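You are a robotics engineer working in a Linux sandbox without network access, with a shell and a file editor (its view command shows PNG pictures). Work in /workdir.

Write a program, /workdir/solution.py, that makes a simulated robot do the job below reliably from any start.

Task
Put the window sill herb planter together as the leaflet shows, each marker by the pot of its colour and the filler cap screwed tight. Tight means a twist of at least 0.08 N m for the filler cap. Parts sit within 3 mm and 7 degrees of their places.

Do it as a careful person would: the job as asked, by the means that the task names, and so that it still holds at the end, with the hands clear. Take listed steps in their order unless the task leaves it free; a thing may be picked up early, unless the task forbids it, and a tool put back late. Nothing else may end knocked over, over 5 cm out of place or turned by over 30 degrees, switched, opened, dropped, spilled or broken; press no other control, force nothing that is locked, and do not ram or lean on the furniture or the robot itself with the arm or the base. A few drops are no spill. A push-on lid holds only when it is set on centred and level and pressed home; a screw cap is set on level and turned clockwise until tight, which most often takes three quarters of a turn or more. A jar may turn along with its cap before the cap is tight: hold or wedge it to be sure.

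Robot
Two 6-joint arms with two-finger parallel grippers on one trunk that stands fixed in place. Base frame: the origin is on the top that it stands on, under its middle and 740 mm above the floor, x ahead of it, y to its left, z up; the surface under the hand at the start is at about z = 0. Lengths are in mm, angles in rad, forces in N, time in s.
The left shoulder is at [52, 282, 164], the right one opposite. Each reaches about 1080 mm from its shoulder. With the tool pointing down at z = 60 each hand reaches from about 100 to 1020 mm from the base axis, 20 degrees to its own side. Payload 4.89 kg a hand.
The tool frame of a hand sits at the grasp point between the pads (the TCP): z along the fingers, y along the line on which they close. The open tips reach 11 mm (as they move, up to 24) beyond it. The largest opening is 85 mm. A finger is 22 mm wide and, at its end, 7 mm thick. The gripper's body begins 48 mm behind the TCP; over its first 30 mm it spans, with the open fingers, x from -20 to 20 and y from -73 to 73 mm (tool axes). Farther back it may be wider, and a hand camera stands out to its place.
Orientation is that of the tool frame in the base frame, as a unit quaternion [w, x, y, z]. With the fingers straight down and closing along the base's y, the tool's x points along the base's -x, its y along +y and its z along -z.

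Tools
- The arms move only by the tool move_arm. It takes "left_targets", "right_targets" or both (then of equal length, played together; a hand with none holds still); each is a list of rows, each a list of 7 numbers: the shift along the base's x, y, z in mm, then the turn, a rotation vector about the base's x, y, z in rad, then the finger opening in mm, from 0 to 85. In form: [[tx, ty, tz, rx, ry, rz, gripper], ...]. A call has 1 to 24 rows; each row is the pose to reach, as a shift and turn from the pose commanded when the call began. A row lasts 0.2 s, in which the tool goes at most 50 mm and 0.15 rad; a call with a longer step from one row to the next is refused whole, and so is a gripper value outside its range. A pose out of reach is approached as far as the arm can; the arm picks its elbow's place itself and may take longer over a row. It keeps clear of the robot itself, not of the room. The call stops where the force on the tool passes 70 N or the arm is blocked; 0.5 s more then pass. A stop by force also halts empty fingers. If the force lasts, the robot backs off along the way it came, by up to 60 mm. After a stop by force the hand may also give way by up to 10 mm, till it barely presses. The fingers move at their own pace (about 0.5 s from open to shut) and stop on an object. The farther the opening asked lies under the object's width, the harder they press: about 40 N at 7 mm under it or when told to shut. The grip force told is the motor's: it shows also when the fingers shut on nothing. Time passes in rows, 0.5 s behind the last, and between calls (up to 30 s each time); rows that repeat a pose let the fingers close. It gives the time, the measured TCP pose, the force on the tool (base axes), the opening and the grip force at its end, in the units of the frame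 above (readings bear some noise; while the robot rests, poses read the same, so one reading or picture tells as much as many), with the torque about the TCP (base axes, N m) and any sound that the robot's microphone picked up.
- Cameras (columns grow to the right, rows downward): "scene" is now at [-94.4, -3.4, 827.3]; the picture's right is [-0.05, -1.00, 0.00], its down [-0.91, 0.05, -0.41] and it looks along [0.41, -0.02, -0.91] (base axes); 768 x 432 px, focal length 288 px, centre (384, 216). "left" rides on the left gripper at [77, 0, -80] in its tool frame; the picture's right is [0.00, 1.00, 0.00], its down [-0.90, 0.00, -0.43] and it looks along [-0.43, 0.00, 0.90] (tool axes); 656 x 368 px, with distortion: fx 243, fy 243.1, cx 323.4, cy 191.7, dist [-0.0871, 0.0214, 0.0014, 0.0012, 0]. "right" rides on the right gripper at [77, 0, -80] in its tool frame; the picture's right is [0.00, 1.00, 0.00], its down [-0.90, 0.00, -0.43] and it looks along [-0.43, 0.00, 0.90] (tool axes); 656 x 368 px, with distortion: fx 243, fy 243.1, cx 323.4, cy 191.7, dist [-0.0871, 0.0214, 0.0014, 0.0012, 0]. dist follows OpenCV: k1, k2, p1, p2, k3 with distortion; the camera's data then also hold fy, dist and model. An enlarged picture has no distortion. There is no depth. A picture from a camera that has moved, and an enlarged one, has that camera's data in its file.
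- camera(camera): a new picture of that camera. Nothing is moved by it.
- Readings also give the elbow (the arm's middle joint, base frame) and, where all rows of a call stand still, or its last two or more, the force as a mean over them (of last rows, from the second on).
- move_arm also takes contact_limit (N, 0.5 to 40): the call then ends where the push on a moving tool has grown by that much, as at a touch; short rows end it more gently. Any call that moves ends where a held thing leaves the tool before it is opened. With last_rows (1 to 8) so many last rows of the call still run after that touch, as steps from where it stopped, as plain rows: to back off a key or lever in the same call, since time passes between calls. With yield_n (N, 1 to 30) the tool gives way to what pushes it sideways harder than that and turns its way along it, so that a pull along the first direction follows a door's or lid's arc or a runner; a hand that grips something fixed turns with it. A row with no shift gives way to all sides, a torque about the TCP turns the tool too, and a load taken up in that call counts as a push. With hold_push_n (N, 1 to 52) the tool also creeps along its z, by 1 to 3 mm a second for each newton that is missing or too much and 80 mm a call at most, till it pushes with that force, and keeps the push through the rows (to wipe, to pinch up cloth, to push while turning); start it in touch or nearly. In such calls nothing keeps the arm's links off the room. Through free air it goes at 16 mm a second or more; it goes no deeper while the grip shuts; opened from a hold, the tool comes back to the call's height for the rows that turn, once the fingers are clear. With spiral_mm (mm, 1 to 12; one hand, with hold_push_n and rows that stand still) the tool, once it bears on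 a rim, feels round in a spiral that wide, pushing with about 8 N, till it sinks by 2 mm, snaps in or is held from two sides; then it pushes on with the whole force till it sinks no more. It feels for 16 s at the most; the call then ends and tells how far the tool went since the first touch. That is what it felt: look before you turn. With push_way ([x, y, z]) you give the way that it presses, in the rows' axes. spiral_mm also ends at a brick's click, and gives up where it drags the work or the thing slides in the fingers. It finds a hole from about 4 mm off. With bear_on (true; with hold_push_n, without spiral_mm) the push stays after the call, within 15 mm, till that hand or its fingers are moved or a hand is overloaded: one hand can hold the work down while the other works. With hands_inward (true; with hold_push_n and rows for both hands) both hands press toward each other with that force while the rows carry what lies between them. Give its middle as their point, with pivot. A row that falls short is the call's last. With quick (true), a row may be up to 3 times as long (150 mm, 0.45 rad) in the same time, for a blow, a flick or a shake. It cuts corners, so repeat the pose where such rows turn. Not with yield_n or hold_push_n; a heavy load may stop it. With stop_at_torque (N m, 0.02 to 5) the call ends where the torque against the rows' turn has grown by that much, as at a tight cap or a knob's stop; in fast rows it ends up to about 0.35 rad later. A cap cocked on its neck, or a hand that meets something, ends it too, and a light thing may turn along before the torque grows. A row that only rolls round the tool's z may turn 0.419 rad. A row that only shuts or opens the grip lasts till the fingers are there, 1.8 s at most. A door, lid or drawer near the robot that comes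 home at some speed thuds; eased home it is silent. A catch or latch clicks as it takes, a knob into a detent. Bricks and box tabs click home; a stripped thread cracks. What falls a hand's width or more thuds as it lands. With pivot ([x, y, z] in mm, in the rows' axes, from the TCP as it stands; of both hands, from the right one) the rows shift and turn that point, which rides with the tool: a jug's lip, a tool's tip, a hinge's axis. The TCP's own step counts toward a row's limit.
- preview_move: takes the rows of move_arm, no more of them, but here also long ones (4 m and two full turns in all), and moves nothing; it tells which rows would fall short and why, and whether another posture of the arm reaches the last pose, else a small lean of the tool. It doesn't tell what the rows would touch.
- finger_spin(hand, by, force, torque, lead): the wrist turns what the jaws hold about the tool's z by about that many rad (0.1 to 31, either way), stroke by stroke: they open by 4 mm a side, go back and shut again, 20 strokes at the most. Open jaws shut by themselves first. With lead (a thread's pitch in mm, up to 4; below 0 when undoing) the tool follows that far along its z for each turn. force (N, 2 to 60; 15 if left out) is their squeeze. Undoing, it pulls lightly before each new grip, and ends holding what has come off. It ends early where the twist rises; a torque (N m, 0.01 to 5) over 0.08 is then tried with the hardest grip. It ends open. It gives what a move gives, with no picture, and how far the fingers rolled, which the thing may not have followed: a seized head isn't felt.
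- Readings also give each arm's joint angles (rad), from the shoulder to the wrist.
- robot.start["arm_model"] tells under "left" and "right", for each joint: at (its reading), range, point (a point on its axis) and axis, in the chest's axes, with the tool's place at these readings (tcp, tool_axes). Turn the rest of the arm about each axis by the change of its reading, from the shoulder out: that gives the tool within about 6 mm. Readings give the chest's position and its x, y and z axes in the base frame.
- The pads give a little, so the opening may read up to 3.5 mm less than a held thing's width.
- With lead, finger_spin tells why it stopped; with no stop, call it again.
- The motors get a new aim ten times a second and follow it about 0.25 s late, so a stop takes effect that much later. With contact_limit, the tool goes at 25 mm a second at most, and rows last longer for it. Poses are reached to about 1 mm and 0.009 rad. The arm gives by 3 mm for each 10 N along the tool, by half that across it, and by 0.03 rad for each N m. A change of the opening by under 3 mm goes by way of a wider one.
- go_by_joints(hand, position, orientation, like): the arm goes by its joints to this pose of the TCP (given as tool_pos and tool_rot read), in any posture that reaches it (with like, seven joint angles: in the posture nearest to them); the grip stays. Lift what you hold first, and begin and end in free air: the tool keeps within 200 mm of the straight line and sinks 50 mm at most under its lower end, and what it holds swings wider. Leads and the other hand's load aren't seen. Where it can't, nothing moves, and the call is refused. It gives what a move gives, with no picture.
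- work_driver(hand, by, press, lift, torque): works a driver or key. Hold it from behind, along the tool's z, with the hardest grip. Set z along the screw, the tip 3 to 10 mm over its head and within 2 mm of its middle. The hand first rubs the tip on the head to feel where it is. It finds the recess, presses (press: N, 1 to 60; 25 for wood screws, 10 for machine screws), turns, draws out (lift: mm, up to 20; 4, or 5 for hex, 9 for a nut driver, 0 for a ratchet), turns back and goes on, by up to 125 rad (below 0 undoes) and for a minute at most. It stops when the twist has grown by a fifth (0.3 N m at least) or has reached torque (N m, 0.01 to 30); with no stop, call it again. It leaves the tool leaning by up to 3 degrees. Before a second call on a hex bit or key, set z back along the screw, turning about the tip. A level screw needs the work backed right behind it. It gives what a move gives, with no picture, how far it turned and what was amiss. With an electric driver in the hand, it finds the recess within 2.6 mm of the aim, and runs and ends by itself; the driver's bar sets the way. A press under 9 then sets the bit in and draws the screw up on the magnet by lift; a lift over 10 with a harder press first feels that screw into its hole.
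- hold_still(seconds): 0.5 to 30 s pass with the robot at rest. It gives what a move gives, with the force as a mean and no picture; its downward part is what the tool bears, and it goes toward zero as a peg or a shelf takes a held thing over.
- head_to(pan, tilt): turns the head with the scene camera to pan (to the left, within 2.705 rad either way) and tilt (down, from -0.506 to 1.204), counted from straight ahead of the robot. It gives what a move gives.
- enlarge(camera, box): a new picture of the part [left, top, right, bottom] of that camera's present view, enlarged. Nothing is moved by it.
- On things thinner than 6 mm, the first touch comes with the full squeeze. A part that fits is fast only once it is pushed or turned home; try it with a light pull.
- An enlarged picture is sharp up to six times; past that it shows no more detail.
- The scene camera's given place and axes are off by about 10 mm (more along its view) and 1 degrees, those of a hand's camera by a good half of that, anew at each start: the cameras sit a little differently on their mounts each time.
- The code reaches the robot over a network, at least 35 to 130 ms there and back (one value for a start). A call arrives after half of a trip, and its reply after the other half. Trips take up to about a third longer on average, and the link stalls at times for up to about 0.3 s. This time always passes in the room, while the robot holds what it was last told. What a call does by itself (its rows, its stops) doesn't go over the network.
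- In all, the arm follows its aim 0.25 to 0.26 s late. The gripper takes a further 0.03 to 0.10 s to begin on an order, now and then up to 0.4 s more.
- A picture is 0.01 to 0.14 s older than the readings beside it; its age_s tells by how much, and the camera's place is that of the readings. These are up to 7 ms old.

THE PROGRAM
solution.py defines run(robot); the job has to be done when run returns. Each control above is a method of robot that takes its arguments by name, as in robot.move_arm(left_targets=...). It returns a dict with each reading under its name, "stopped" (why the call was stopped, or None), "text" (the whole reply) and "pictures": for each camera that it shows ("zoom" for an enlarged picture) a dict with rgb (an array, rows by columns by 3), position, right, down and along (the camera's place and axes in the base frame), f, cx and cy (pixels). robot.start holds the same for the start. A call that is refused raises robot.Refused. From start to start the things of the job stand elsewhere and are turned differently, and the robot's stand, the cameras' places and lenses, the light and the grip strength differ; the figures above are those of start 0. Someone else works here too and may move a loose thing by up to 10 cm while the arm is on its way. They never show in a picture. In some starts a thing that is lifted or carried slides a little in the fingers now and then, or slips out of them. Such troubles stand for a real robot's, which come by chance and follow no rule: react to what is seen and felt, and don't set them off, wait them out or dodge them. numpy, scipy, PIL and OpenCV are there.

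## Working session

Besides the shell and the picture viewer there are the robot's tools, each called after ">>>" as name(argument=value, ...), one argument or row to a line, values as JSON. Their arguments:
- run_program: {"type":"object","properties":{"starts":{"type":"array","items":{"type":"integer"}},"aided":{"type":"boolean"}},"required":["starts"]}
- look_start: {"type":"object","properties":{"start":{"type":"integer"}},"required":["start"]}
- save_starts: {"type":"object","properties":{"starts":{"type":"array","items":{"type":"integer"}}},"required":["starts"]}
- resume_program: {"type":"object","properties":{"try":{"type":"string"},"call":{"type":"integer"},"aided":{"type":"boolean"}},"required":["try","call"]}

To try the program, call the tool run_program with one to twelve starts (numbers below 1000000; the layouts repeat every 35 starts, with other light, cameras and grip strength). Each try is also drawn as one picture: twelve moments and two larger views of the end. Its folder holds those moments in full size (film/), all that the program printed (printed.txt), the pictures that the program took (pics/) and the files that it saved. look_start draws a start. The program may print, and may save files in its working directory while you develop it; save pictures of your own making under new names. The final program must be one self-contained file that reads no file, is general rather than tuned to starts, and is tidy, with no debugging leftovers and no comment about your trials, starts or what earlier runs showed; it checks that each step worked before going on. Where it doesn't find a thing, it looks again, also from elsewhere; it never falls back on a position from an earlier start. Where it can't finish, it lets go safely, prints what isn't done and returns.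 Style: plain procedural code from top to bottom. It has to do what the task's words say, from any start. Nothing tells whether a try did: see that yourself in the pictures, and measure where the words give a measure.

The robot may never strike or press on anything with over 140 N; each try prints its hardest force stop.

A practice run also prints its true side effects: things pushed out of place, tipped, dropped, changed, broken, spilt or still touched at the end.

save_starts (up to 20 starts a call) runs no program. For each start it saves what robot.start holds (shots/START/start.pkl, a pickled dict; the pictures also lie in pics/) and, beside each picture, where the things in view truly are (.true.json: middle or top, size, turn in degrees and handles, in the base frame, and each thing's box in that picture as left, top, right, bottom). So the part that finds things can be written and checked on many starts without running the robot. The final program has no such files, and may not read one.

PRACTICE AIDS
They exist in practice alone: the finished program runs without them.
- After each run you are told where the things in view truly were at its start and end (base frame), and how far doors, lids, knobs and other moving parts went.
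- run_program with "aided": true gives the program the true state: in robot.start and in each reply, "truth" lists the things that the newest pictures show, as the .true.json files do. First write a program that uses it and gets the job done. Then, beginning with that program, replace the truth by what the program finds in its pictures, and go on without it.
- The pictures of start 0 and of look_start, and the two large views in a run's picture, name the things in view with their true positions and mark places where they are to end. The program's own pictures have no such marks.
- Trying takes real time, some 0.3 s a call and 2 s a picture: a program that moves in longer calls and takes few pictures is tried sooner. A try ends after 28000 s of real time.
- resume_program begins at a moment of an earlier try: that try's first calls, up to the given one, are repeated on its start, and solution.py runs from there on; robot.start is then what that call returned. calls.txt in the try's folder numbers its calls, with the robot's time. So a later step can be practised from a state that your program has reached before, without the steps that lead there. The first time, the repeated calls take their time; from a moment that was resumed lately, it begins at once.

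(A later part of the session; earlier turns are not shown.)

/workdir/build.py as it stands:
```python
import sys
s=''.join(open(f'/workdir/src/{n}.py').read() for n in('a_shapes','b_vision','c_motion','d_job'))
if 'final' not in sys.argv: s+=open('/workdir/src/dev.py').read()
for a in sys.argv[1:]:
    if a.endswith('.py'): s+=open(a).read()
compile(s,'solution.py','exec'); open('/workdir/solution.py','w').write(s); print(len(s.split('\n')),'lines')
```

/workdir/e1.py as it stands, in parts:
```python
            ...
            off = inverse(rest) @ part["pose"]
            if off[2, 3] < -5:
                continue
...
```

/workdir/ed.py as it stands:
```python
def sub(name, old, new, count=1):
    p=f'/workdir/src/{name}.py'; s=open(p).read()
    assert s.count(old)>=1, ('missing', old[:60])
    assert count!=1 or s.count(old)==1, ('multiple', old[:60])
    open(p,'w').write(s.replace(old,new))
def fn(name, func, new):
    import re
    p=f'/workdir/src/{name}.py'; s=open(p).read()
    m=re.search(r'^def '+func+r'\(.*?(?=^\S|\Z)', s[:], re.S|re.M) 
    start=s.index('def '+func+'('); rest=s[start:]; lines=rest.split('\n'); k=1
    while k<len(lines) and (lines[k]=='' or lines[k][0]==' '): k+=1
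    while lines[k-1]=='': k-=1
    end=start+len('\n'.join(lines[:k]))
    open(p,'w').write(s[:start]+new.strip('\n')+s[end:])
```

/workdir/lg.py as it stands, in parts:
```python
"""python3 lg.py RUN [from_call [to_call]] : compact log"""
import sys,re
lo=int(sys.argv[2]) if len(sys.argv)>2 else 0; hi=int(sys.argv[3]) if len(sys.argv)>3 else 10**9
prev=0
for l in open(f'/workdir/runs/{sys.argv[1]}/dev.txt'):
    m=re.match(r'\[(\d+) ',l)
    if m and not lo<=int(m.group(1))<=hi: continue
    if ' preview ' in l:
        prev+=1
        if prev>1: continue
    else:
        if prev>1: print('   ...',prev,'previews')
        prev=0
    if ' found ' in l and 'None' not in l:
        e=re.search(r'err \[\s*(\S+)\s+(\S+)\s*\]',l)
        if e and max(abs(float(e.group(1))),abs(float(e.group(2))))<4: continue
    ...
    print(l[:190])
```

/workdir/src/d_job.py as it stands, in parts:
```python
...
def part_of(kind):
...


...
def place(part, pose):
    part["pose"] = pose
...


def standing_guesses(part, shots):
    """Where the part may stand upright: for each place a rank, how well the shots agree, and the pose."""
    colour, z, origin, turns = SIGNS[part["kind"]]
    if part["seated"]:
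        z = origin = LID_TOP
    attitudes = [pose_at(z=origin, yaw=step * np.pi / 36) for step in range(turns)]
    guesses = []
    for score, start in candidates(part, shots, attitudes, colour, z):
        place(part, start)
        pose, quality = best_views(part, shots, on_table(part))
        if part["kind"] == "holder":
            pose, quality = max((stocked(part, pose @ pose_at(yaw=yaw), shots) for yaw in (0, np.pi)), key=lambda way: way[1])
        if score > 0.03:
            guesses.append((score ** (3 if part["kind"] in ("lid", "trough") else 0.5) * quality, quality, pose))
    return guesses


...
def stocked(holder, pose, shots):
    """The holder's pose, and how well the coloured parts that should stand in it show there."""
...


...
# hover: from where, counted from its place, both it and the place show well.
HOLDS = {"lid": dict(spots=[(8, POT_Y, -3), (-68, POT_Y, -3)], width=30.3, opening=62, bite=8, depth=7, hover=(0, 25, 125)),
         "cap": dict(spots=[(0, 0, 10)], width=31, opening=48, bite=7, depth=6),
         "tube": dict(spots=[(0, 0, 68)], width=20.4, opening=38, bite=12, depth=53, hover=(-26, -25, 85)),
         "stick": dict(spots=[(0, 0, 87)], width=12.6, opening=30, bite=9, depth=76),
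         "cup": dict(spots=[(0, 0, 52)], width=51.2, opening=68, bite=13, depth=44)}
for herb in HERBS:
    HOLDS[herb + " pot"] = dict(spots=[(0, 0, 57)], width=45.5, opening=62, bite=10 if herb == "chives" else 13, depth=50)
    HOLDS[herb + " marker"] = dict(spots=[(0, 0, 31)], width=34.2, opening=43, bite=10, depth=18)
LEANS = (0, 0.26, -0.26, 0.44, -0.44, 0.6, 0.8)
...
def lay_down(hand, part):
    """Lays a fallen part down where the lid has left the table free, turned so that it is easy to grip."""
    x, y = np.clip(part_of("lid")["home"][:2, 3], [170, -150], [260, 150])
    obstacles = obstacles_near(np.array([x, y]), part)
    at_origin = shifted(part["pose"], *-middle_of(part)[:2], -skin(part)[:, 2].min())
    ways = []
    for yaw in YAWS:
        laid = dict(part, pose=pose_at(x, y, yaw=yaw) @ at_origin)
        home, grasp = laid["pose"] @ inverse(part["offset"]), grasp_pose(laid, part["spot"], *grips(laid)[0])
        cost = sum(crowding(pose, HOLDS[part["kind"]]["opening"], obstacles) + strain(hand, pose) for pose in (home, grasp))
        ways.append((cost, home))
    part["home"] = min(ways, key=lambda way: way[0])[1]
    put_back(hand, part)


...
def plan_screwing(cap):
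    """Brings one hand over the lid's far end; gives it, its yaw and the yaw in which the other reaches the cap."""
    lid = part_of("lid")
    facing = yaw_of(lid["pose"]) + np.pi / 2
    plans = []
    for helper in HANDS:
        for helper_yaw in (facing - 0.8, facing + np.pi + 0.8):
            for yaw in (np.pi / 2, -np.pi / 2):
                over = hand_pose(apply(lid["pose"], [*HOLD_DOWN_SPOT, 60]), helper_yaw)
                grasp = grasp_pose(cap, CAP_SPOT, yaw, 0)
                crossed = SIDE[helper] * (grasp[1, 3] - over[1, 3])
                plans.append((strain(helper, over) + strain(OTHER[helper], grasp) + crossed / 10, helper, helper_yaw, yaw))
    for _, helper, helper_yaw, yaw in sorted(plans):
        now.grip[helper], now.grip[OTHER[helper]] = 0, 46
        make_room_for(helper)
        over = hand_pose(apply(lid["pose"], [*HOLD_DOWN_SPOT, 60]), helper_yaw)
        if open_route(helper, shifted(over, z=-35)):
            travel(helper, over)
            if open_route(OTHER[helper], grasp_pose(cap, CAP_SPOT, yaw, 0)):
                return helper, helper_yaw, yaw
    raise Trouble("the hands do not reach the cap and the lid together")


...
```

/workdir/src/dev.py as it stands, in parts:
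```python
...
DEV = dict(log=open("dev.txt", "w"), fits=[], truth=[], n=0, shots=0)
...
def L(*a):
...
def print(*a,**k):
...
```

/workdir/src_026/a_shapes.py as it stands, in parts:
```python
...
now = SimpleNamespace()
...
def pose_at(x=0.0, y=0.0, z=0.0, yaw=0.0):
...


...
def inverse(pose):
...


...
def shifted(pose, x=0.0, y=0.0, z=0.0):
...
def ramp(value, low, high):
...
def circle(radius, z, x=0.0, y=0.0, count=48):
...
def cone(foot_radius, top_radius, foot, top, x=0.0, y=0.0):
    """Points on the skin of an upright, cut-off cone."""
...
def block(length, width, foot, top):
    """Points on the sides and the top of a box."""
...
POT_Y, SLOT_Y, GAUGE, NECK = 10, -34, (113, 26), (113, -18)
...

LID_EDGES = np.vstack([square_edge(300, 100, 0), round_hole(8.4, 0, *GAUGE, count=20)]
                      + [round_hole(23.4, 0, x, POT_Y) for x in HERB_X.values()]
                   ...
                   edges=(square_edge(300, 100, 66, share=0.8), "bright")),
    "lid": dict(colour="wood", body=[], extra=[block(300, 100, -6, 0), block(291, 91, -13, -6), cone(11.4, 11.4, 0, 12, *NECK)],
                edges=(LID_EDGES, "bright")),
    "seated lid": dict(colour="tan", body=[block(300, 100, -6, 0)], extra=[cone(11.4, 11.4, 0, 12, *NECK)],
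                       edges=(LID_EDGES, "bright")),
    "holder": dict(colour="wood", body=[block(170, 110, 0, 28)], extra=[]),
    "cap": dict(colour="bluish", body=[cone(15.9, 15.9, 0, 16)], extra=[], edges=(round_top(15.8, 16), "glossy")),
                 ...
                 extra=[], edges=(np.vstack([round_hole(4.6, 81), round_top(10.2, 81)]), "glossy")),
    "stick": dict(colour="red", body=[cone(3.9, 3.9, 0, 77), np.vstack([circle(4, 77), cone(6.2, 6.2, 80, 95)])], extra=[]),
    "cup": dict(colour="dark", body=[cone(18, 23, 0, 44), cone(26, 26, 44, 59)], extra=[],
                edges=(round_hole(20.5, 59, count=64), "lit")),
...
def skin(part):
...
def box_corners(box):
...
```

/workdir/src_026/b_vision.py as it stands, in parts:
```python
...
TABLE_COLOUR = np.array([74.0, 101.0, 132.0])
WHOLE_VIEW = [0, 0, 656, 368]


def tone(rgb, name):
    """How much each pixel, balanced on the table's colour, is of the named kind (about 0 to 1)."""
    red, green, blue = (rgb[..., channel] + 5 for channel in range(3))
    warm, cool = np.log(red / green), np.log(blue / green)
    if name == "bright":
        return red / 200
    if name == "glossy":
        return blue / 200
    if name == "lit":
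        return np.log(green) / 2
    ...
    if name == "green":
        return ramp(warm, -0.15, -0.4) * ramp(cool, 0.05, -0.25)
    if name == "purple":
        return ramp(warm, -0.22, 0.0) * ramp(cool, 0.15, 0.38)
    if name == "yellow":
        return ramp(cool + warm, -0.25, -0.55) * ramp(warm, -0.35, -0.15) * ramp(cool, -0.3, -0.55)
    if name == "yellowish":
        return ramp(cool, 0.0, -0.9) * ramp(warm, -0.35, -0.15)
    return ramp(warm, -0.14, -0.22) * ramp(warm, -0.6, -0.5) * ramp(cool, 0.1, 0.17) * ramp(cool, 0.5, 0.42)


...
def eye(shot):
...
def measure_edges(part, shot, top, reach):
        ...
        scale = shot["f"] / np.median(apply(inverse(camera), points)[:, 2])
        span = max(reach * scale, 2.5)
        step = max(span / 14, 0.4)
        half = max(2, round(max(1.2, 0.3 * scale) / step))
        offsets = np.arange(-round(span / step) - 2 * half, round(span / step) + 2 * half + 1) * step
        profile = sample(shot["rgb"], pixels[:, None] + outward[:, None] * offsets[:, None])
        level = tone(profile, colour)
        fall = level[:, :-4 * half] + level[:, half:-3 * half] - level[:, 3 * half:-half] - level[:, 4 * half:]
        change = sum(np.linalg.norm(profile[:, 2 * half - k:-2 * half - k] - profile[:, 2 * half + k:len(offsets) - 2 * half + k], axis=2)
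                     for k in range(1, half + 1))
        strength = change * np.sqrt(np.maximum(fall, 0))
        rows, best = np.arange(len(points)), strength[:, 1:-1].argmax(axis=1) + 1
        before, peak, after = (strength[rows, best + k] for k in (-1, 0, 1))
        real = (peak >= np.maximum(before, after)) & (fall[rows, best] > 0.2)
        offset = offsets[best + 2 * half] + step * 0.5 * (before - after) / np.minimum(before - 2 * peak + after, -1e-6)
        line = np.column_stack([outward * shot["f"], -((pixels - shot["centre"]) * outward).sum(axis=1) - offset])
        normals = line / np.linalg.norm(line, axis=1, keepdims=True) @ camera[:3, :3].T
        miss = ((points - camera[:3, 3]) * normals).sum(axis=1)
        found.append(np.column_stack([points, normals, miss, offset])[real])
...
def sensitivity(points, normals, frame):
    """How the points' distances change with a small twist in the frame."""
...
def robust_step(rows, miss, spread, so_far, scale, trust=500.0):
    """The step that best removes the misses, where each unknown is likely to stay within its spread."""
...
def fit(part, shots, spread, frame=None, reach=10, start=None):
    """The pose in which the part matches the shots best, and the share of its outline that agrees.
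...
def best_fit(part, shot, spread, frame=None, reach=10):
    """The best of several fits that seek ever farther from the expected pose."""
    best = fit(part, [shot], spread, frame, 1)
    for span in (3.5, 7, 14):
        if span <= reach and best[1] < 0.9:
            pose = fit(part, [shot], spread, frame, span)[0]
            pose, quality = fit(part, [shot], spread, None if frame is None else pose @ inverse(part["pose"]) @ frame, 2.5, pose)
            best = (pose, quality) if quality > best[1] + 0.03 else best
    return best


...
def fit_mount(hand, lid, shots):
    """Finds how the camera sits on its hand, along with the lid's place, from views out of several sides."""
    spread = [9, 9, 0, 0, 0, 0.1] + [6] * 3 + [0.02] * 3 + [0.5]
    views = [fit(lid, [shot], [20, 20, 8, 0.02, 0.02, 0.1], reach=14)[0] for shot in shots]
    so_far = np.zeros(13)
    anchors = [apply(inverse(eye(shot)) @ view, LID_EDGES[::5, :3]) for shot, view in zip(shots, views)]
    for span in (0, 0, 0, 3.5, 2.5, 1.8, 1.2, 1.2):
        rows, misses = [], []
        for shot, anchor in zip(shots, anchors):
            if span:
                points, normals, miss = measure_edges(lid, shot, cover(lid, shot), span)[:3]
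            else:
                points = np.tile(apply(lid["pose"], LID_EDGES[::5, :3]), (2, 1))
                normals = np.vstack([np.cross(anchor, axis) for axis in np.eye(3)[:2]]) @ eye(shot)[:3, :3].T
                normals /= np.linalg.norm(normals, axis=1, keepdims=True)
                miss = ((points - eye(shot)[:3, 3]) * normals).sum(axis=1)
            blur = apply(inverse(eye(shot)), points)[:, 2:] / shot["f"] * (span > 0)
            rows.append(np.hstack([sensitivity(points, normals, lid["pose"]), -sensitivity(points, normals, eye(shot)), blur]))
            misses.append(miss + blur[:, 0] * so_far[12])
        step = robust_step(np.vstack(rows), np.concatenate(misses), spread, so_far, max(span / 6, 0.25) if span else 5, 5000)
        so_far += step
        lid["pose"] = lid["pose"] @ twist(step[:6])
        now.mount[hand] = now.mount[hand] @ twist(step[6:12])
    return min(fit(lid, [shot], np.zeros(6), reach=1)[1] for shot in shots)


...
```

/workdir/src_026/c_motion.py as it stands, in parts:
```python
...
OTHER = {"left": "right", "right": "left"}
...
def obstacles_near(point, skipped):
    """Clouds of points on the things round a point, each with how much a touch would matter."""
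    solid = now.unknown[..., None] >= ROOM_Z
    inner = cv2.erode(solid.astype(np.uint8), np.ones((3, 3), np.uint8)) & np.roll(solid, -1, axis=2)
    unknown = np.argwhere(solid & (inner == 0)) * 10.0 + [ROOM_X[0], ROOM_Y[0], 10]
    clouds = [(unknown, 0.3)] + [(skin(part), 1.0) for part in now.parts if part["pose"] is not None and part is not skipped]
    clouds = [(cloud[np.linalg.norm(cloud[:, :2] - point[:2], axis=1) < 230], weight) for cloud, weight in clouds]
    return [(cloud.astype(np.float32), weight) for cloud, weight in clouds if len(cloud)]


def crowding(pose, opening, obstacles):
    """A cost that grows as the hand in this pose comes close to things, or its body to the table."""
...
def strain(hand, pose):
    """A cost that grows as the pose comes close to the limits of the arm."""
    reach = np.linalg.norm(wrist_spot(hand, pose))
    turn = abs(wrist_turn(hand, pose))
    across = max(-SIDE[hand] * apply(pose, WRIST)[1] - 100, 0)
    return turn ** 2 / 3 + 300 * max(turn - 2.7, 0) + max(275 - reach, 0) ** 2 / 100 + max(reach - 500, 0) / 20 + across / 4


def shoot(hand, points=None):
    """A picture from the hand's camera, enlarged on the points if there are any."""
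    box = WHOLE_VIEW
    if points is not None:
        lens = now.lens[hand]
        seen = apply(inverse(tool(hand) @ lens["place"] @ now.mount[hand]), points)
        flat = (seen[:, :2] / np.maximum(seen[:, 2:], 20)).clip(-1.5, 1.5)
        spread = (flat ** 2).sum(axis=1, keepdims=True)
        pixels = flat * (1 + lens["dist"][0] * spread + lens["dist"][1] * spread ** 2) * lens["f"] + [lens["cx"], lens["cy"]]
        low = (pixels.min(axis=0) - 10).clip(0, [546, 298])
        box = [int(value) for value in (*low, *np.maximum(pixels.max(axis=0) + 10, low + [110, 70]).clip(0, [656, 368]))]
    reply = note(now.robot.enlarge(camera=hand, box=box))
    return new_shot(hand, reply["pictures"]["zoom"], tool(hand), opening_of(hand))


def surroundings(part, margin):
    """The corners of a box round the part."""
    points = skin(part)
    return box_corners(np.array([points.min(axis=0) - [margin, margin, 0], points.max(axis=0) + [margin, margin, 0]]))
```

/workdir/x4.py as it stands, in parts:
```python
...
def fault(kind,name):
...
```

```bash
cd /workdir && cat > e2.py <<'EOF'
from ed import *
sub('d_job','off[2, 3] < -5','off[2, 3] < -8')
sub('a_shapes','''    "lid": dict(colour="wood", body=[], extra=[block(300, 100, -6, 0), block(291, 91, -13, -6), cone(11.4, 11.4, 0, 12, *NECK)],
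                edges=(LID_EDGES, "bright")),
    "seated lid": dict(colour="tan", body=[block(300, 100, -6, 0)], extra=[cone(11.4, 11.4, 0, 12, *NECK)],
                       edges=(LID_EDGES, "bright")),
''','''    "lid": dict(colour="wood", body=[], extra=[LID_PLATE, block(291, 91, -13, -6), LID_NECK],
                edges=(LID_EDGES, "bright")),
    "seated lid": dict(colour="tan", body=[LID_PLATE], extra=[LID_NECK], edges=(LID_EDGES, "bright")),
''')
sub('a_shapes','''LID_EDGES = np.vstack(''','''LID_PLATE, LID_NECK = block(300, 100, -6, 0), cone(11.4, 11.4, 0, 12, *NECK)
LID_EDGES = np.vstack(''')
sub('a_shapes','''np.vstack([circle(4, 77), cone(6.2, 6.2, 80, 95)])], extra=[]),''','''np.vstack([circle(4, 77), cone(6.2, 6.2, 80, 95)])],
                  extra=[]),''')
sub('b_vision','''        change = sum(np.linalg.norm(profile[:, 2 * half - k:-2 * half - k] - profile[:, 2 * half + k:len(offsets) - 2 * half + k], axis=2)
                     for k in range(1, half + 1))
''','''        inner = np.arange(2 * half, len(offsets) - 2 * half)
        change = sum(np.linalg.norm(profile[:, inner - k] - profile[:, inner + k], axis=2) for k in range(1, half + 1))
''')
sub('b_vision','''            pose, quality = fit(part, [shot], spread, None if frame is None else pose @ inverse(part["pose"]) @ frame, 2.5, pose)
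''','''            moved = None if frame is None else pose @ inverse(part["pose"]) @ frame
            pose, quality = fit(part, [shot], spread, moved, 2.5, pose)
''')
sub('b_vision','''            rows.append(np.hstack([sensitivity(points, normals, lid["pose"]), -sensitivity(points, normals, eye(shot)), blur]))
''','''            rows.append(np.hstack([sensitivity(points, normals, lid["pose"]),
                                   -sensitivity(points, normals, eye(shot)), blur]))
''')
sub('b_vision','''        step = robust_step(np.vstack(rows), np.concatenate(misses), spread, so_far, max(span / 6, 0.25) if span else 5, 5000)
''','''        scale = max(span / 6, 0.25) if span else 5
        step = robust_step(np.vstack(rows), np.concatenate(misses), spread, so_far, scale, trust=5000)
''')
sub('c_motion','''    clouds = [(unknown, 0.3)] + [(skin(part), 1.0) for part in now.parts if part["pose"] is not None and part is not skipped]
''','''    clouds = [(skin(part), 1.0) for part in now.parts if part["pose"] is not None and part is not skipped]
    clouds.append((unknown, 0.3))
''')
sub('c_motion','''    return turn ** 2 / 3 + 300 * max(turn - 2.7, 0) + max(275 - reach, 0) ** 2 / 100 + max(reach - 500, 0) / 20 + across / 4
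''','''    return (turn ** 2 / 3 + 300 * max(turn - 2.7, 0)
            + max(275 - reach, 0) ** 2 / 100 + max(reach - 500, 0) / 20 + across / 4)
''')
sub('c_motion','''        pixels = flat * (1 + lens["dist"][0] * spread + lens["dist"][1] * spread ** 2) * lens["f"] + [lens["cx"], lens["cy"]]
        low = (pixels.min(axis=0) - 10).clip(0, [546, 298])
        box = [int(value) for value in (*low, *np.maximum(pixels.max(axis=0) + 10, low + [110, 70]).clip(0, [656, 368]))]
''','''        bent = flat * (1 + lens["dist"][0] * spread + lens["dist"][1] * spread ** 2)
        pixels = bent * lens["f"] + [lens["cx"], lens["cy"]]
        low = (pixels.min(axis=0) - 10).clip(0, VIEW_SIZE - SMALLEST_VIEW)
        high = np.maximum(pixels.max(axis=0) + 10, low + SMALLEST_VIEW).clip(0, VIEW_SIZE)
''')
sub('c_motion','''    box = WHOLE_VIEW
''','''    low, high = (0, 0), VIEW_SIZE
''')
sub('c_motion','''enlarge(camera=hand, box=box))''','''enlarge(camera=hand, box=[int(value) for value in (*low, *high)]))''')
sub('b_vision','''WHOLE_VIEW = [0, 0, 656, 368]
''','''VIEW_SIZE, SMALLEST_VIEW = np.array([656, 368]), np.array([110, 70])
''')
sub('c_motion','''    return box_corners(np.array([points.min(axis=0) - [margin, margin, 0], points.max(axis=0) + [margin, margin, 0]]))
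''','''    return box_corners(np.array([points.min(axis=0) - [margin, margin, 0], points.max(axis=0) + [margin, margin, 0]]))
''')
sub('d_job','''            pose, quality = max((stocked(part, pose @ pose_at(yaw=yaw), shots) for yaw in (0, np.pi)), key=lambda way: way[1])
''','''            ways = [stocked(part, pose @ pose_at(yaw=yaw), shots) for yaw in (0, np.pi)]
            pose, quality = max(ways, key=lambda way: way[1])
''')
sub('d_job','''HOLDS = {"lid": dict(spots=[(8, POT_Y, -3), (-68, POT_Y, -3)], width=30.3, opening=62, bite=8, depth=7, hover=(0, 25, 125)),
''','''HOLDS = {"lid": dict(spots=[(8, POT_Y, -3), (-68, POT_Y, -3)], width=30.3, opening=62, bite=8, depth=7,
                     hover=(0, 25, 125)),
''')
sub('d_job','''    HOLDS[herb + " pot"] = dict(spots=[(0, 0, 57)], width=45.5, opening=62, bite=10 if herb == "chives" else 13, depth=50)
''','''    HOLDS[herb + " pot"] = dict(spots=[(0, 0, 57)], width=45.5, opening=62, depth=50,
                                bite=10 if herb == "chives" else 13)
''')
sub('d_job','''        cost = sum(crowding(pose, HOLDS[part["kind"]]["opening"], obstacles) + strain(hand, pose) for pose in (home, grasp))
        ways.append((cost, home))
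''','''        ways.append((sum(crowding(pose, opening, obstacles) + strain(hand, pose) for pose in (home, grasp)), home))
''')
sub('d_job','''    obstacles = obstacles_near(np.array([x, y]), part)
''','''    obstacles, opening = obstacles_near(np.array([x, y]), part), HOLDS[part["kind"]]["opening"]
''')
sub('d_job','''                plans.append((strain(helper, over) + strain(OTHER[helper], grasp) + crossed / 10, helper, helper_yaw, yaw))
''','''                cost = strain(helper, over) + strain(OTHER[helper], grasp) + crossed / 10
                plans.append((cost, helper, helper_yaw, yaw))
''')
sub('b_vision','''    """How much each pixel, balanced on the table's colour, is of the named kind (about 0 to 1)."""''','''    """How much each pixel, balanced on the table's colour, is of the named kind (about 0 to 1)."""''')
sub('b_vision','''    return ramp(warm, -0.14, -0.22) * ramp(warm, -0.6, -0.5) * ramp(cool, 0.1, 0.17) * ramp(cool, 0.5, 0.42)
''','''    if name == "table":
        return ramp(warm, -0.14, -0.22) * ramp(warm, -0.6, -0.5) * ramp(cool, 0.1, 0.17) * ramp(cool, 0.5, 0.42)
    raise ValueError(name)
''')
EOF
python3 e2.py && python3 build.py && awk 'length>120 {print FILENAME":"FNR": "length}' src/[a-d]_*.py
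cat > unused.py <<'EOF'
import ast,re,collections,builtins,subprocess
s=''.join(open(f'/workdir/src/{n}.py').read() for n in('a_shapes','b_vision','c_motion','d_job'))
t=ast.parse(s)
loads=collections.Counter(n.id for n in ast.walk(t) if isinstance(n,ast.Name) and isinstance(n.ctx,ast.Load))
top=set()
for n in t.body:
    if isinstance(n,(ast.FunctionDef,ast.ClassDef)): top.add(n.name)
    elif isinstance(n,(ast.Import,ast.ImportFrom)): top|={(a.asname or a.name) for a in n.names}
    else: top|={m.id for m in ast.walk(n) if isinstance(m,ast.Name) and isinstance(m.ctx,ast.Store)}
print('unused top',[n for n in top if not loads[n]])
for f in [n for n in t.body if isinstance(n,ast.FunctionDef)]:
    st={m.id for m in ast.walk(f) if isinstance(m,ast.Name) and isinstance(m.ctx,ast.Store)}|{a.arg for m in ast.walk(f) if isinstance(m,ast.arguments) for a in m.args+m.kwonlyargs+[x for x in (m.vararg,m.kwarg) if x]}|{m.name for m in ast.walk(f) if isinstance(m,(ast.FunctionDef,ast.ExceptHandler)) and m is not f and m.name}
    ld={m.id for m in ast.walk(f) if isinstance(m,ast.Name) and isinstance(m.ctx,ast.Load)}
    if st-ld-{'_'}: print(f.name,'unused',st-ld-{'_'})
    und=ld-st-top-set(dir(builtins))
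    if und: print(f.name,'UNDEFINED',und)
    if st&top: print(f.name,'shadows',st&top)
EOF
python3 unused.py
```

```text
1638 lines
unused top ['run']
pose_at shadows {'x'}
shifted shadows {'x'}
circle shadows {'x'}
cone shadows {'x'}
block shadows {'x'}
round_hole shadows {'x'}
square_edge shadows {'side', 'x'}
lying_pose shadows {'x'}
new_shot shadows {'hand'}
balance shadows {'hand', 'x'}
silhouette shadows {'side'}
cover shadows {'height'}
measure_edges shadows {'colour'}
fit_mount shadows {'hand'}
overhead shadows {'colour'}
stencil shadows {'x'}
candidates shadows {'colour'}
held_by shadows {'hand'}
tool shadows {'hand'}
opening_of shadows {'hand'}
wrist_spot shadows {'hand'}
middle_yaw shadows {'hand', 'x'}
wrist_turn shadows {'hand'}
between shadows {'hand'}
rows_for shadows {'hand'}
in_reach shadows {'hand'}
follow shadows {'hand'}
check_hold shadows {'hand'}
move shadows {'hand'}
set_grip shadows {'hand'}
rise shadows {'hand', 'height'}
feel_down shadows {'hand'}
settle shadows {'hand'}
correct shadows {'hand'}
skyline shadows {'height'}
route shadows {'hand'}
intrusion shadows {'hand'}
open_route shadows {'hand'}
travel shadows {'hand'}
make_room_for shadows {'hand'}
park shadows {'hand'}
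strain shadows {'hand'}
shoot shadows {'hand'}
survey shadows {'hand', 'x'}
standing_guesses shadows {'colour'}
fallen_guesses shadows {'colour'}
calibrate shadows {'side', 'hand', 'x'}
find_parts shadows {'hand'}
look_at shadows {'hand'}
expect shadows {'hand'}
bring_camera shadows {'hand'}
examine shadows {'hand', 'x'}
lowest_tip shadows {'x'}
grips shadows {'x'}
settings shadows {'hand'}
open_setting shadows {'hand'}
plan_grasp shadows {'hand'}
draw_clear shadows {'hand', 'height'}
lay_down shadows {'hand', 'x'}
pick_up shadows {'hand'}
measure_hold shadows {'hand', 'x'}
aim_at_seat shadows {'hand'}
put_in shadows {'hand'}
let_go shadows {'hand'}
put_back shadows {'hand'}
sits_in_place shadows {'hand', 'height'}
hold_lid_down shadows {'hand'}
turn_cap shadows {'hand'}
leaflet_steps shadows {'herb'}
clear_hand shadows {'hand'}
run shadows {'hand'}
```

```bash
cd /workdir && python3 mkfault.py "{2:{'trough':'wide','cap':'capmiss','cup':'checkoff'}, 6:{'sage pot':'checkoff','cap':'capmiss','trough':'wide'}}" && cat >> x4.py <<'EOF'
_fp=find_parts
def find_parts(views):
    L('FIND',views); _fp(views)
    if fault('trough','wide'): place(part_of('trough'),None)
_la=look_at
def look_at(hand,part,*a,**k):
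    if part['kind']=='cap' and DEV.get('blind',0)>0: DEV['blind']-=1; return False
    return _la(hand,part,*a,**k)
_tc=turn_cap
def turn_cap(*a):
    r=_tc(*a)
    if fault('cap','capmiss'): DEV['blind']=3
    return r
_lg=let_go
def let_go(hand,part):
    _lg(hand,part)
    if fault(part['kind'],'checkoff'): place(part_of('lid'),shifted(part_of('lid')['pose'],-40,35))
EOF
python3 build.py x4.py
```

```text
1694 lines
```

>>> run_program(
  starts=[2,6],
  aided=true,
)

```text
start 2: the program ran to its end; ended at 783 s after 638 calls; force stops 0; side effects: none; picture: runs/027_start2/film.png
truly, at the start (base frame, mm): planter trough middle [395.0, -20.0, 33.0], turned -67.0 degrees; planter lid middle [178.0, -47.0, 13.0], turned -87.0 degrees; wick cup middle [471.0, 287.0, 30.0], turned 101.0 degrees; basil pot middle [219.0, 281.0, 51.0], turned 67.0 degrees; basil marker middle [317.0, -297.0, 30.0], turned -79.0 degrees; wick cup middle [386.0, 444.0, 30.0], turned 152.0 degrees; sage pot middle [405.0, 202.0, 51.0], turned -145.0 degrees; sage marker middle [327.0, -351.0, 30.0], turned -79.0 degrees; wick cup middle [138.0, 173.0, 30.0], turned -19.0 degrees; chives pot middle [308.0, 288.0, 54.0], turned 160.0 degrees; chives marker middle [307.0, -243.0, 30.0], turned -79.0 degrees; gauge tube middle [370.0, -252.0, 49.0], turned -79.0 degrees; float stick middle [383.0, -321.0, 56.0], turned -79.0 degrees; filler cap middle [206.0, -267.0, 8.0], turned -166.0 degrees; leaflet middle [624.0, -32.0, 133.0], turned -89.0 degrees; door panel middle [296.0, 497.0, 74.0], turned -90.0 degrees
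truly, at the end (base frame, mm): planter trough middle [396.0, -22.0, 33.0], turned -67.0 degrees; planter lid middle [396.0, -22.0, 72.0], turned -67.0 degrees; wick cup middle [364.0, 79.0, 57.0], turned 82.0 degrees; basil pot middle [364.0, 80.0, 87.0], turned 102.0 degrees; basil marker middle [324.0, 62.0, 74.0], turned -67.0 degrees; wick cup middle [394.0, 9.0, 57.0], turned -8.0 degrees; sage pot middle [395.0, 9.0, 87.0], turned -148.0 degrees; sage marker middle [353.0, -7.0, 74.0], turned -67.0 degrees; wick cup middle [422.0, -61.0, 57.0], turned -15.0 degrees; chives pot middle [421.0, -61.0, 90.0], turned 136.0 degrees; chives marker middle [382.0, -78.0, 74.0], turned -68.0 degrees; gauge tube middle [463.0, -116.0, 60.0], turned -25.0 degrees; float stick middle [463.0, -115.0, 72.0], turned -45.0 degrees; filler cap middle [422.0, -134.0, 80.0], turned -59.0 degrees; door panel middle [296.0, 497.0, 74.0], turned -90.0 degrees; panel holder middle [261.0, 497.0, 14.0], turned -90.0 degrees
cap: the cap did not come tight
cup: the lid is no longer where it was seen
cup: the cup left the fingers
The planter is put together.

start 6: the program ran to its end; ended at 732 s after 594 calls; force stops 0; side effects: none; picture: runs/027_start6/film.png
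truly, at the start (base frame, mm): planter trough middle [404.0, 47.0, 33.0], turned -91.0 degrees; planter lid middle [191.0, 104.0, 13.0], turned -86.0 degrees; wick cup middle [516.0, 445.0, 30.0], turned -71.0 degrees; basil pot middle [378.0, 468.0, 51.0], turned 168.0 degrees; basil marker middle [390.0, -275.0, 30.0], turned -114.0 degrees; wick cup middle [66.0, 214.0, 30.0], turned 63.0 degrees; sage pot middle [519.0, 303.0, 51.0], turned 69.0 degrees; sage marker middle [368.0, -325.0, 30.0], turned -114.0 degrees; wick cup middle [289.0, 421.0, 30.0], turned 168.0 degrees; chives pot middle [375.0, 356.0, 54.0], turned -85.0 degrees; chives marker middle [413.0, -225.0, 30.0], turned -114.0 degrees; gauge tube middle [459.0, -267.0, 49.0], turned -114.0 degrees; float stick middle [431.0, -331.0, 56.0], turned -114.0 degrees; filler cap middle [161.0, -201.0, 8.0], turned 175.0 degrees; leaflet middle [626.0, 25.0, 133.0], turned -91.0 degrees; leaflet middle [505.0, 772.0, 133.0], turned -90.0 degrees
truly, at the end (base frame, mm): planter trough middle [404.0, 47.0, 33.0], turned -91.0 degrees; planter lid middle [404.0, 47.0, 72.0], turned -92.0 degrees; wick cup middle [413.0, 1.0, 57.0], turned -121.0 degrees; basil pot middle [417.0, 153.0, 87.0], turned 157.0 degrees; basil marker middle [373.0, 154.0, 74.0], turned -91.0 degrees; wick cup middle [415.0, 77.0, 57.0], turned -61.0 degrees; sage pot middle [415.0, 78.0, 87.0], turned 9.0 degrees; sage marker middle [371.0, 78.0, 74.0], turned -91.0 degrees; wick cup middle [417.0, 153.0, 57.0], turned 179.0 degrees; chives pot middle [413.0, 1.0, 90.0], turned -148.0 degrees; chives marker middle [369.0, 2.0, 74.0], turned -92.0 degrees; gauge tube middle [428.0, -67.0, 60.0], turned -138.0 degrees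; float stick middle [427.0, -67.0, 72.0], turned -114.0 degrees; filler cap middle [383.0, -65.0, 80.0], turned 110.0 degrees; door panel middle [296.0, 547.0, 74.0], turned -90.0 degrees; name plate middle [221.0, 547.0, 33.0], turned -90.0 degrees
lid: the lid is no longer where it was seen
cap: the cap did not come tight
sage pot: the lid is no longer where it was seen
The planter is put together.
```

```bash
cd /workdir && grep -n "SAY\|FIND\|INSTALL\|SCREW\|found\|attitude\|REFUSED" runs/027_start2/dev.txt | cut -c1-190 | head -90
```

```text
1:[0 0s] INSTALL lid
2:[0 0s] FIND 3
3:[15 29s]  found lid err [ 7.6 -1.8] dfoot -0.0 dyaw 0.4 tilt 0.0/0 true [178.0, -47.0, 13.0]
6:[29 55s]  found lid err [-2.4  0.5] dfoot -0.0 dyaw 0.2 tilt 0.0/0 true [178.0, -47.0, 13.0]
7:[29 55s]  found trough err [-0.4 -1.3] dfoot -0.0 dyaw 179.4 tilt 0.0/0 true [395.0, -20.0, 33.0]
8:[29 55s]  found holder err [-2.  1.] dfoot -0.0 dyaw -0.7 tilt 0.0/0 true [347.0, -292.0, 14.0]
9:[29 55s]  found cap err [-3.3  1.1] dfoot -0.0 tilt 0.0/0 true [206.0, -267.0, 8.0]
10:[29 55s]  found basil pot err [ 1.4 -1.9] dfoot -0.0 tilt 0.0/0 true [219.0, 281.0, 51.0]
11:[29 55s]  found sage pot err [ 0.4 -2.1] dfoot -0.0 tilt 0.0/0 true [405.0, 202.0, 51.0]
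12:[29 55s]  found chives pot err [0.2 0.7] dfoot -0.0 tilt 0.0/0 true [308.0, 288.0, 54.0]
13:[29 55s]  found cup err [-0.3 -0.6] dfoot -0.0 tilt 0.0/0 true [138.0, 173.0, 30.0]
14:[29 55s]  found cup err [ 1.  -2.7] dfoot -0.0 tilt 0.0/0 true [386.0, 444.0, 30.0]
15:[29 55s]  found cup err [-0.  -2.7] dfoot -0.0 tilt 0.0/0 true [471.0, 287.0, 30.0]
16:[29 55s] SAY INJECT trough wide
17:[29 55s] FIND 6
18:[54 107s]  found lid err [-2.5  0.6] dfoot -0.0 dyaw 0.2 tilt 0.0/0 true [178.0, -47.0, 13.0]
19:[54 107s]  found trough err [-0.4 -1.3] dfoot -0.0 dyaw 179.5 tilt 0.0/0 true [395.0, -20.0, 33.0]
20:[54 107s]  found holder err [-2.6  1.2] dfoot -0.0 dyaw -0.7 tilt 0.0/0 true [347.0, -292.0, 14.0]
21:[54 107s]  found cap err [-1.8  1.8] dfoot -0.0 tilt 0.0/0 true [206.0, -267.0, 8.0]
22:[54 107s]  found basil pot err [0.4 3.4] dfoot -0.0 tilt 0.0/0 true [219.0, 281.0, 51.0]
23:[54 107s]  found sage pot err [-0.5 -3. ] dfoot -0.0 tilt 0.0/0 true [405.0, 202.0, 51.0]
24:[54 107s]  found chives pot err [0.3 0.2] dfoot -0.0 tilt 0.0/0 true [308.0, 288.0, 54.0]
25:[54 107s]  found cup err [-0.4 -0.5] dfoot -0.0 tilt 0.0/0 true [138.0, 173.0, 30.0]
26:[54 107s]  found cup err [0.8 2.7] dfoot -0.0 tilt 0.0/0 true [471.0, 287.0, 30.0]
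27:[54 107s]  found cup err [ 0.9 -2.8] dfoot -0.0 tilt 0.0/0 true [386.0, 444.0, 30.0]
40:[79 157s] INSTALL cap
53:[102 187s] SCREW
61:[120 275s] SAY INJECT cap capmiss
65:[128 286s] SAY cap: the cap did not come tight
66:[128 286s] SCREW
67:[128 286s] INSTALL cap
78:[152 330s] INSTALL tube
92:[176 359s] INSTALL stick
105:[200 388s] INSTALL cup
117:[222 419s] SAY INJECT cup checkoff
119:[224 422s] SAY cup: the lid is no longer where it was seen
120:[224 422s] INSTALL cup
121:[224 422s] FIND 3
122:[239 453s]  found lid err [-1.  -0.9] dfoot -0.0 dyaw -0.5 tilt 0.0/0 true [396.0, -21.0, 72.0]
123:[239 453s]  found holder err [-2.2  1. ] dfoot -0.0 dyaw -0.7 tilt 0.0/0 true [347.0, -292.0, 14.0]
124:[239 453s]  found basil pot err [ 1.6 -2.7] dfoot -0.0 tilt 0.0/0 true [219.0, 281.0, 51.0]
125:[239 453s]  found sage pot err [ 0.5 -3.1] dfoot -0.0 tilt 0.0/0 true [405.0, 202.0, 51.0]
126:[239 453s]  found chives pot err [0.1 0.2] dfoot -0.0 tilt 0.0/0 true [308.0, 288.0, 54.0]
127:[239 453s]  found cup err [-0.4 -3.7] dfoot -0.0 tilt 0.0/0 true [471.0, 287.0, 30.0]
128:[239 453s]  found cup err [ 0.8 -4.1] dfoot -0.0 tilt 0.0/0 true [386.0, 444.0, 30.0]
131:[242 466s] INSTALL cup
137:[249 477s] SAY cup: the cup left the fingers
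138:[249 477s] INSTALL cup
145:[258 486s] FIND 3
146:[273 516s]  found lid err [-0.6 -0.8] dfoot -0.0 dyaw -0.5 tilt 0.0/0 true [396.0, -21.0, 72.0]
147:[273 516s]  found holder err [-2.1  1. ] dfoot -0.0 dyaw -0.7 tilt 0.0/0 true [347.0, -292.0, 14.0]
148:[273 516s]  found basil pot err [ 1.6 -2.2] dfoot -0.0 tilt 0.0/0 true [219.0, 281.0, 51.0]
149:[273 516s]  found sage pot err [0.7 1.3] dfoot -0.0 tilt 0.0/0 true [405.0, 202.0, 51.0]
150:[273 516s]  found chives pot err [ 0.7 -2.2] dfoot -0.0 tilt 0.0/0 true [308.0, 288.0, 54.0]
151:[273 516s]  found cup err [ 1.1 -2.8] dfoot -0.0 tilt 0.0/0 true [386.0, 444.0, 30.0]
152:[273 516s]  found cup err [-0.2 -2.6] dfoot -0.0 tilt 0.0/0 true [481.0, 289.0, 30.0]
166:[301 564s] INSTALL cup
180:[325 593s] INSTALL basil pot
194:[348 624s] INSTALL sage pot
208:[372 655s] INSTALL chives pot
221:[394 685s] INSTALL chives marker
236:[417 718s] INSTALL sage marker
250:[440 743s] INSTALL basil marker
265:[468 784s] SAY The planter is put together.
```

```bash
cd /workdir && grep -n "SAY\|FIND\|SCREW\|attitude\|REFUSED\|preview" runs/027_start6/dev.txt | cut -c1-190 | head -40
```

```text
2:[0 0s] FIND 3
16:[29 55s] SAY INJECT trough wide
17:[29 55s] FIND 6
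31:[58 131s] SAY lid: the lid is no longer where it was seen
33:[58 131s] FIND 3
69:[116 226s] SCREW
77:[132 313s] SAY INJECT cap capmiss
81:[140 325s] SAY cap: the cap did not come tight
82:[140 325s] SCREW
188:[317 572s] SAY INJECT sage pot checkoff
190:[319 574s] SAY sage pot: the lid is no longer where it was seen
192:[319 574s] FIND 3
251:[430 732s] SAY The planter is put together.
```

```bash
cd /workdir && sed -n 128,166p runs/027_start2/dev.txt | cut -c1-260
```

```text
[239 453s]  found cup err [ 0.8 -4.1] dfoot -0.0 tilt 0.0/0 true [386.0, 444.0, 30.0]
[241 466s]   look l lid OK [0.79] moved [ 1.8  1.7 -0. ] err [0.8 0.8] dfoot -0.0 dyaw -0.2 tilt 0.0/0 true [396.0, -21.0, 72.0] # 70
[242 466s]   look l cup OK [0.86] moved [-0.1 -0.2 -2.5] err [2.  1.3] dfoot -1.6 tilt 0.3/0 true [422.0, -60.0, 57.0] # 71
[242 466s] INSTALL cup
[242 466s]  plan cup [470.6 283.3   0. ] left (0, 0, 52) yaw -3 lean 0
[244 470s]   look l cup OK [0.87] moved [ 1.5  3.9 -0. ] err [1.1 0.2] dfoot -0.0 tilt 0.0/0 true [471.0, 287.0, 30.0] # 72
[246 471s]   look l cup OK [0.87] moved [ 0.   0.1 -0. ] err [1.1 0.3] dfoot -0.0 tilt 0.0/0 true [471.0, 287.0, 30.0] # 73
[247 471s]     move_arm l {'contact_limit': 5} [472.5 287.1  60.4] w 68.1 F [-0.2, 0.3, -1.0] [] 
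[249 475s]     move_arm l {} [471.7 287.9  89.2] w 0.0 F [0.1, -0.2, -0.8] ['stopped in row 4 (left hand): the held thing left the tool; the commanded pose is now the measured one'] 
[249 477s] SAY cup: the cup left the fingers
[249 477s] INSTALL cup
[251 480s]   look l lid OK [0.78] moved [-0.  -0.1  0. ] err [0.7 0.8] dfoot -0.0 dyaw -0.1 tilt 0.0/0 true [396.0, -21.0, 72.0] # 74
[252 480s]   look l cup FAIL [0.23] moved [ -0.8  -0.5 -11.6] err [-28.   71.3] dfoot -10.8 tilt 0.8/0 true [422.0, -60.0, 57.0] # 75
[254 482s]   look l lid OK [0.9] moved [-0.1 -0.   0. ] err [0.6 0.7] dfoot -0.0 dyaw -0.2 tilt 0.0/0 true [396.0, -21.0, 72.0] # 76
[255 482s]   look l cup FAIL [0.22] moved [ -0.3  -0.4 -11. ] err [-27.5  70.8] dfoot -10.2 tilt 0.7/0 true [422.0, -60.0, 57.0] # 77
[257 486s]   look l lid OK [0.82] moved [0.1 0.4 0. ] err [0.8 1.1] dfoot -0.0 dyaw -0.2 tilt 0.0/0 true [396.0, -21.0, 72.0] # 78
[258 486s]   look l cup FAIL [0.34] moved [  0.4   0.6 -17.9] err [-27.5  70. ] dfoot -17.7 tilt 2.5/0 true [422.0, -60.0, 57.0] # 79
[258 486s] FIND 3
[273 516s]  found lid err [-0.6 -0.8] dfoot -0.0 dyaw -0.5 tilt 0.0/0 true [396.0, -21.0, 72.0]
[273 516s]  found holder err [-2.1  1. ] dfoot -0.0 dyaw -0.7 tilt 0.0/0 true [347.0, -292.0, 14.0]
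[273 516s]  found basil pot err [ 1.6 -2.2] dfoot -0.0 tilt 0.0/0 true [219.0, 281.0, 51.0]
[273 516s]  found sage pot err [0.7 1.3] dfoot -0.0 tilt 0.0/0 true [405.0, 202.0, 51.0]
[273 516s]  found chives pot err [ 0.7 -2.2] dfoot -0.0 tilt 0.0/0 true [308.0, 288.0, 54.0]
[273 516s]  found cup err [ 1.1 -2.8] dfoot -0.0 tilt 0.0/0 true [386.0, 444.0, 30.0]
[273 516s]  found cup err [-0.2 -2.6] dfoot -0.0 tilt 0.0/0 true [481.0, 289.0, 30.0]
[273 516s]  plan cup [387.1 441.2  -0. ] left (0, 0, 52) yaw 139 lean 0
[276 533s]   look l cup OK [0.74] moved [-0.8  3.4 -0. ] err [0.3 0.6] dfoot -0.0 tilt 0.0/0 true [386.0, 444.0, 30.0] # 86
[279 535s]   look l cup OK [0.7] moved [-0.1  0.1 -0. ] err [0.2 0.7] dfoot -0.0 tilt 0.0/0 true [386.0, 444.0, 30.0] # 87
[281 536s]     move_arm l {'contact_limit': 5} [387.1 444.2  61.4] w 67.9 F [0.4, 0.0, 0.4] [] 
[286 543s]   gripped 50.1 31.4
[289 551s]   hold cup [0.82] w 50.1 moved [-0.3  1.1  0.6] err [1.3 0.4] dfoot 0.1 tilt 1.1/0 true [394.0, 9.0, 131.0] # 88
[290 551s]   look l lid OK [0.97] moved [1.2 1.4 0. ] err [0.6 0.6] dfoot -0.0 dyaw -0.3 tilt 0.0/0 true [396.0, -21.0, 72.0] # 89
[290 551s]   goal [393.3  10.6  87.2] yaw -22
[293 552s]     move_arm l {'contact_limit': 4} [391.7  11.6 136. ] w 50.1 F [-0.4, -0.7, 0.6] [] 
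[295 555s]     move_arm l {'contact_limit': 4} [393.8  10.4  93.4] w 50.1 F [0.0, 0.5, -0.1] [] TOUCH
[296 558s]     move_arm l {'contact_limit': 7} [393.8  10.4  93.4] w 50.1 F [-0.6, -0.5, 0.7] [] TOUCH
[300 564s]   look l lid OK [0.78] moved [ 0.3  0.2 -0. ] err [0.9 0.9] dfoot -0.0 dyaw -0.2 tilt 0.0/0 true [396.0, -21.0, 72.0] # 90
[301 564s]   look l cup OK [0.89] moved [ 0.1 -0.4 -1.8] err [1.2 1.2] dfoot -1.0 tilt 0.7/0 true [394.0, 10.0, 57.0] # 91
[301 564s] INSTALL cup
```

```bash
cd /workdir && rm -rf src_027 && cp -r src src_027 && python3 build.py final && grep -n "truth\|DEV\|open(\|pickle\|time\." solution.py; ls -la runs/027_start2 | head -20; cat an.py | head -40; tail -5 runs/027_start2/calls.txt | cut -c1-200
```

```text
1556 lines
total 41988
drwxr-xr-x  4 agent agent     4096 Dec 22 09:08 .
drwxr-xr-x 84 agent agent     4096 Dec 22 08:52 ..
-rw-r--r--  1 agent agent    13763 Jan  1  1970 calls.txt
-rw-r--r--  1 agent agent 41219024 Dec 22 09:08 dev.pkl
-rw-r--r--  1 agent agent    26324 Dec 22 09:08 dev.txt
drwxr-xr-x  2 agent agent     4096 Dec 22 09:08 film
-rw-r--r--  1 agent agent  1616105 Jan  1  1970 film.png
drwxr-xr-x  2 agent agent    12288 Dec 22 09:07 pics
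-rw-r--r--  1 agent agent      135 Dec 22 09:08 printed.txt
-rw-r--r--  1 agent agent    79160 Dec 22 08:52 solution.py
"""python3 an.py PREFIX : anomalies"""
import sys,re,glob,subprocess
import numpy as np
for d in sorted(glob.glob(f'/workdir/runs/{sys.argv[1]}*'),key=lambda s:int(s.split('start')[-1])):
    run=d.split('/')[-1]; print('==',run); cur=''; last=''
    for l in subprocess.run(['python3','/workdir/lg.py',run],capture_output=True,text=True).stdout.split('\n'):
        show=False
        if 'INSTALL' in l: cur=l.split('INSTALL')[1].strip()
        if any(k in l for k in('SAY','spiral','REFUSED','Traceback','Error','FAIL','previews','thud','sound',' found ','left the')): show=True
        m=re.search(r'(look \w|hold) .*?\[([\d., ]*)\].*moved \[(.*?)\]',l)
        if m:
            q=max([float(x) for x in m.group(2).split(',') if x.strip()] or [1]); mv=np.array([float(x) for x in m.group(3).split()])
            e=re.search(r'err \[(.*?)\] dz (\S+)',l); ev=np.array([float(x) for x in e.group(1).split()]+[float(e.group(2))*.6]) if e else np.zeros(3)
            t=re.search(r'tilt (\S+)/(\d+)',l)
            if q<.62 or abs(mv).max()>(3 if 'hold' in l else 4.5) or abs(ev).max()>2.2 or (t and (float(t.group(1))>3 or int(t.group(2))>3)): show=True
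        if 'put together' in l: show=False
        if show:
            l=re.sub(r' F \[.*?\]','',l); l=re.sub(r", 'stopped in row.*",'',l)
            key=l.split('] ',1)[-1]
            if key!=last: print(f'{cur[:8]:8}',l[:170])
            last=key
634 778.2 s enlarge
635 778.4 s preview_move
636 782.4 s move_arm
637 782.4 s preview_move
638 783.5 s move_arm
```

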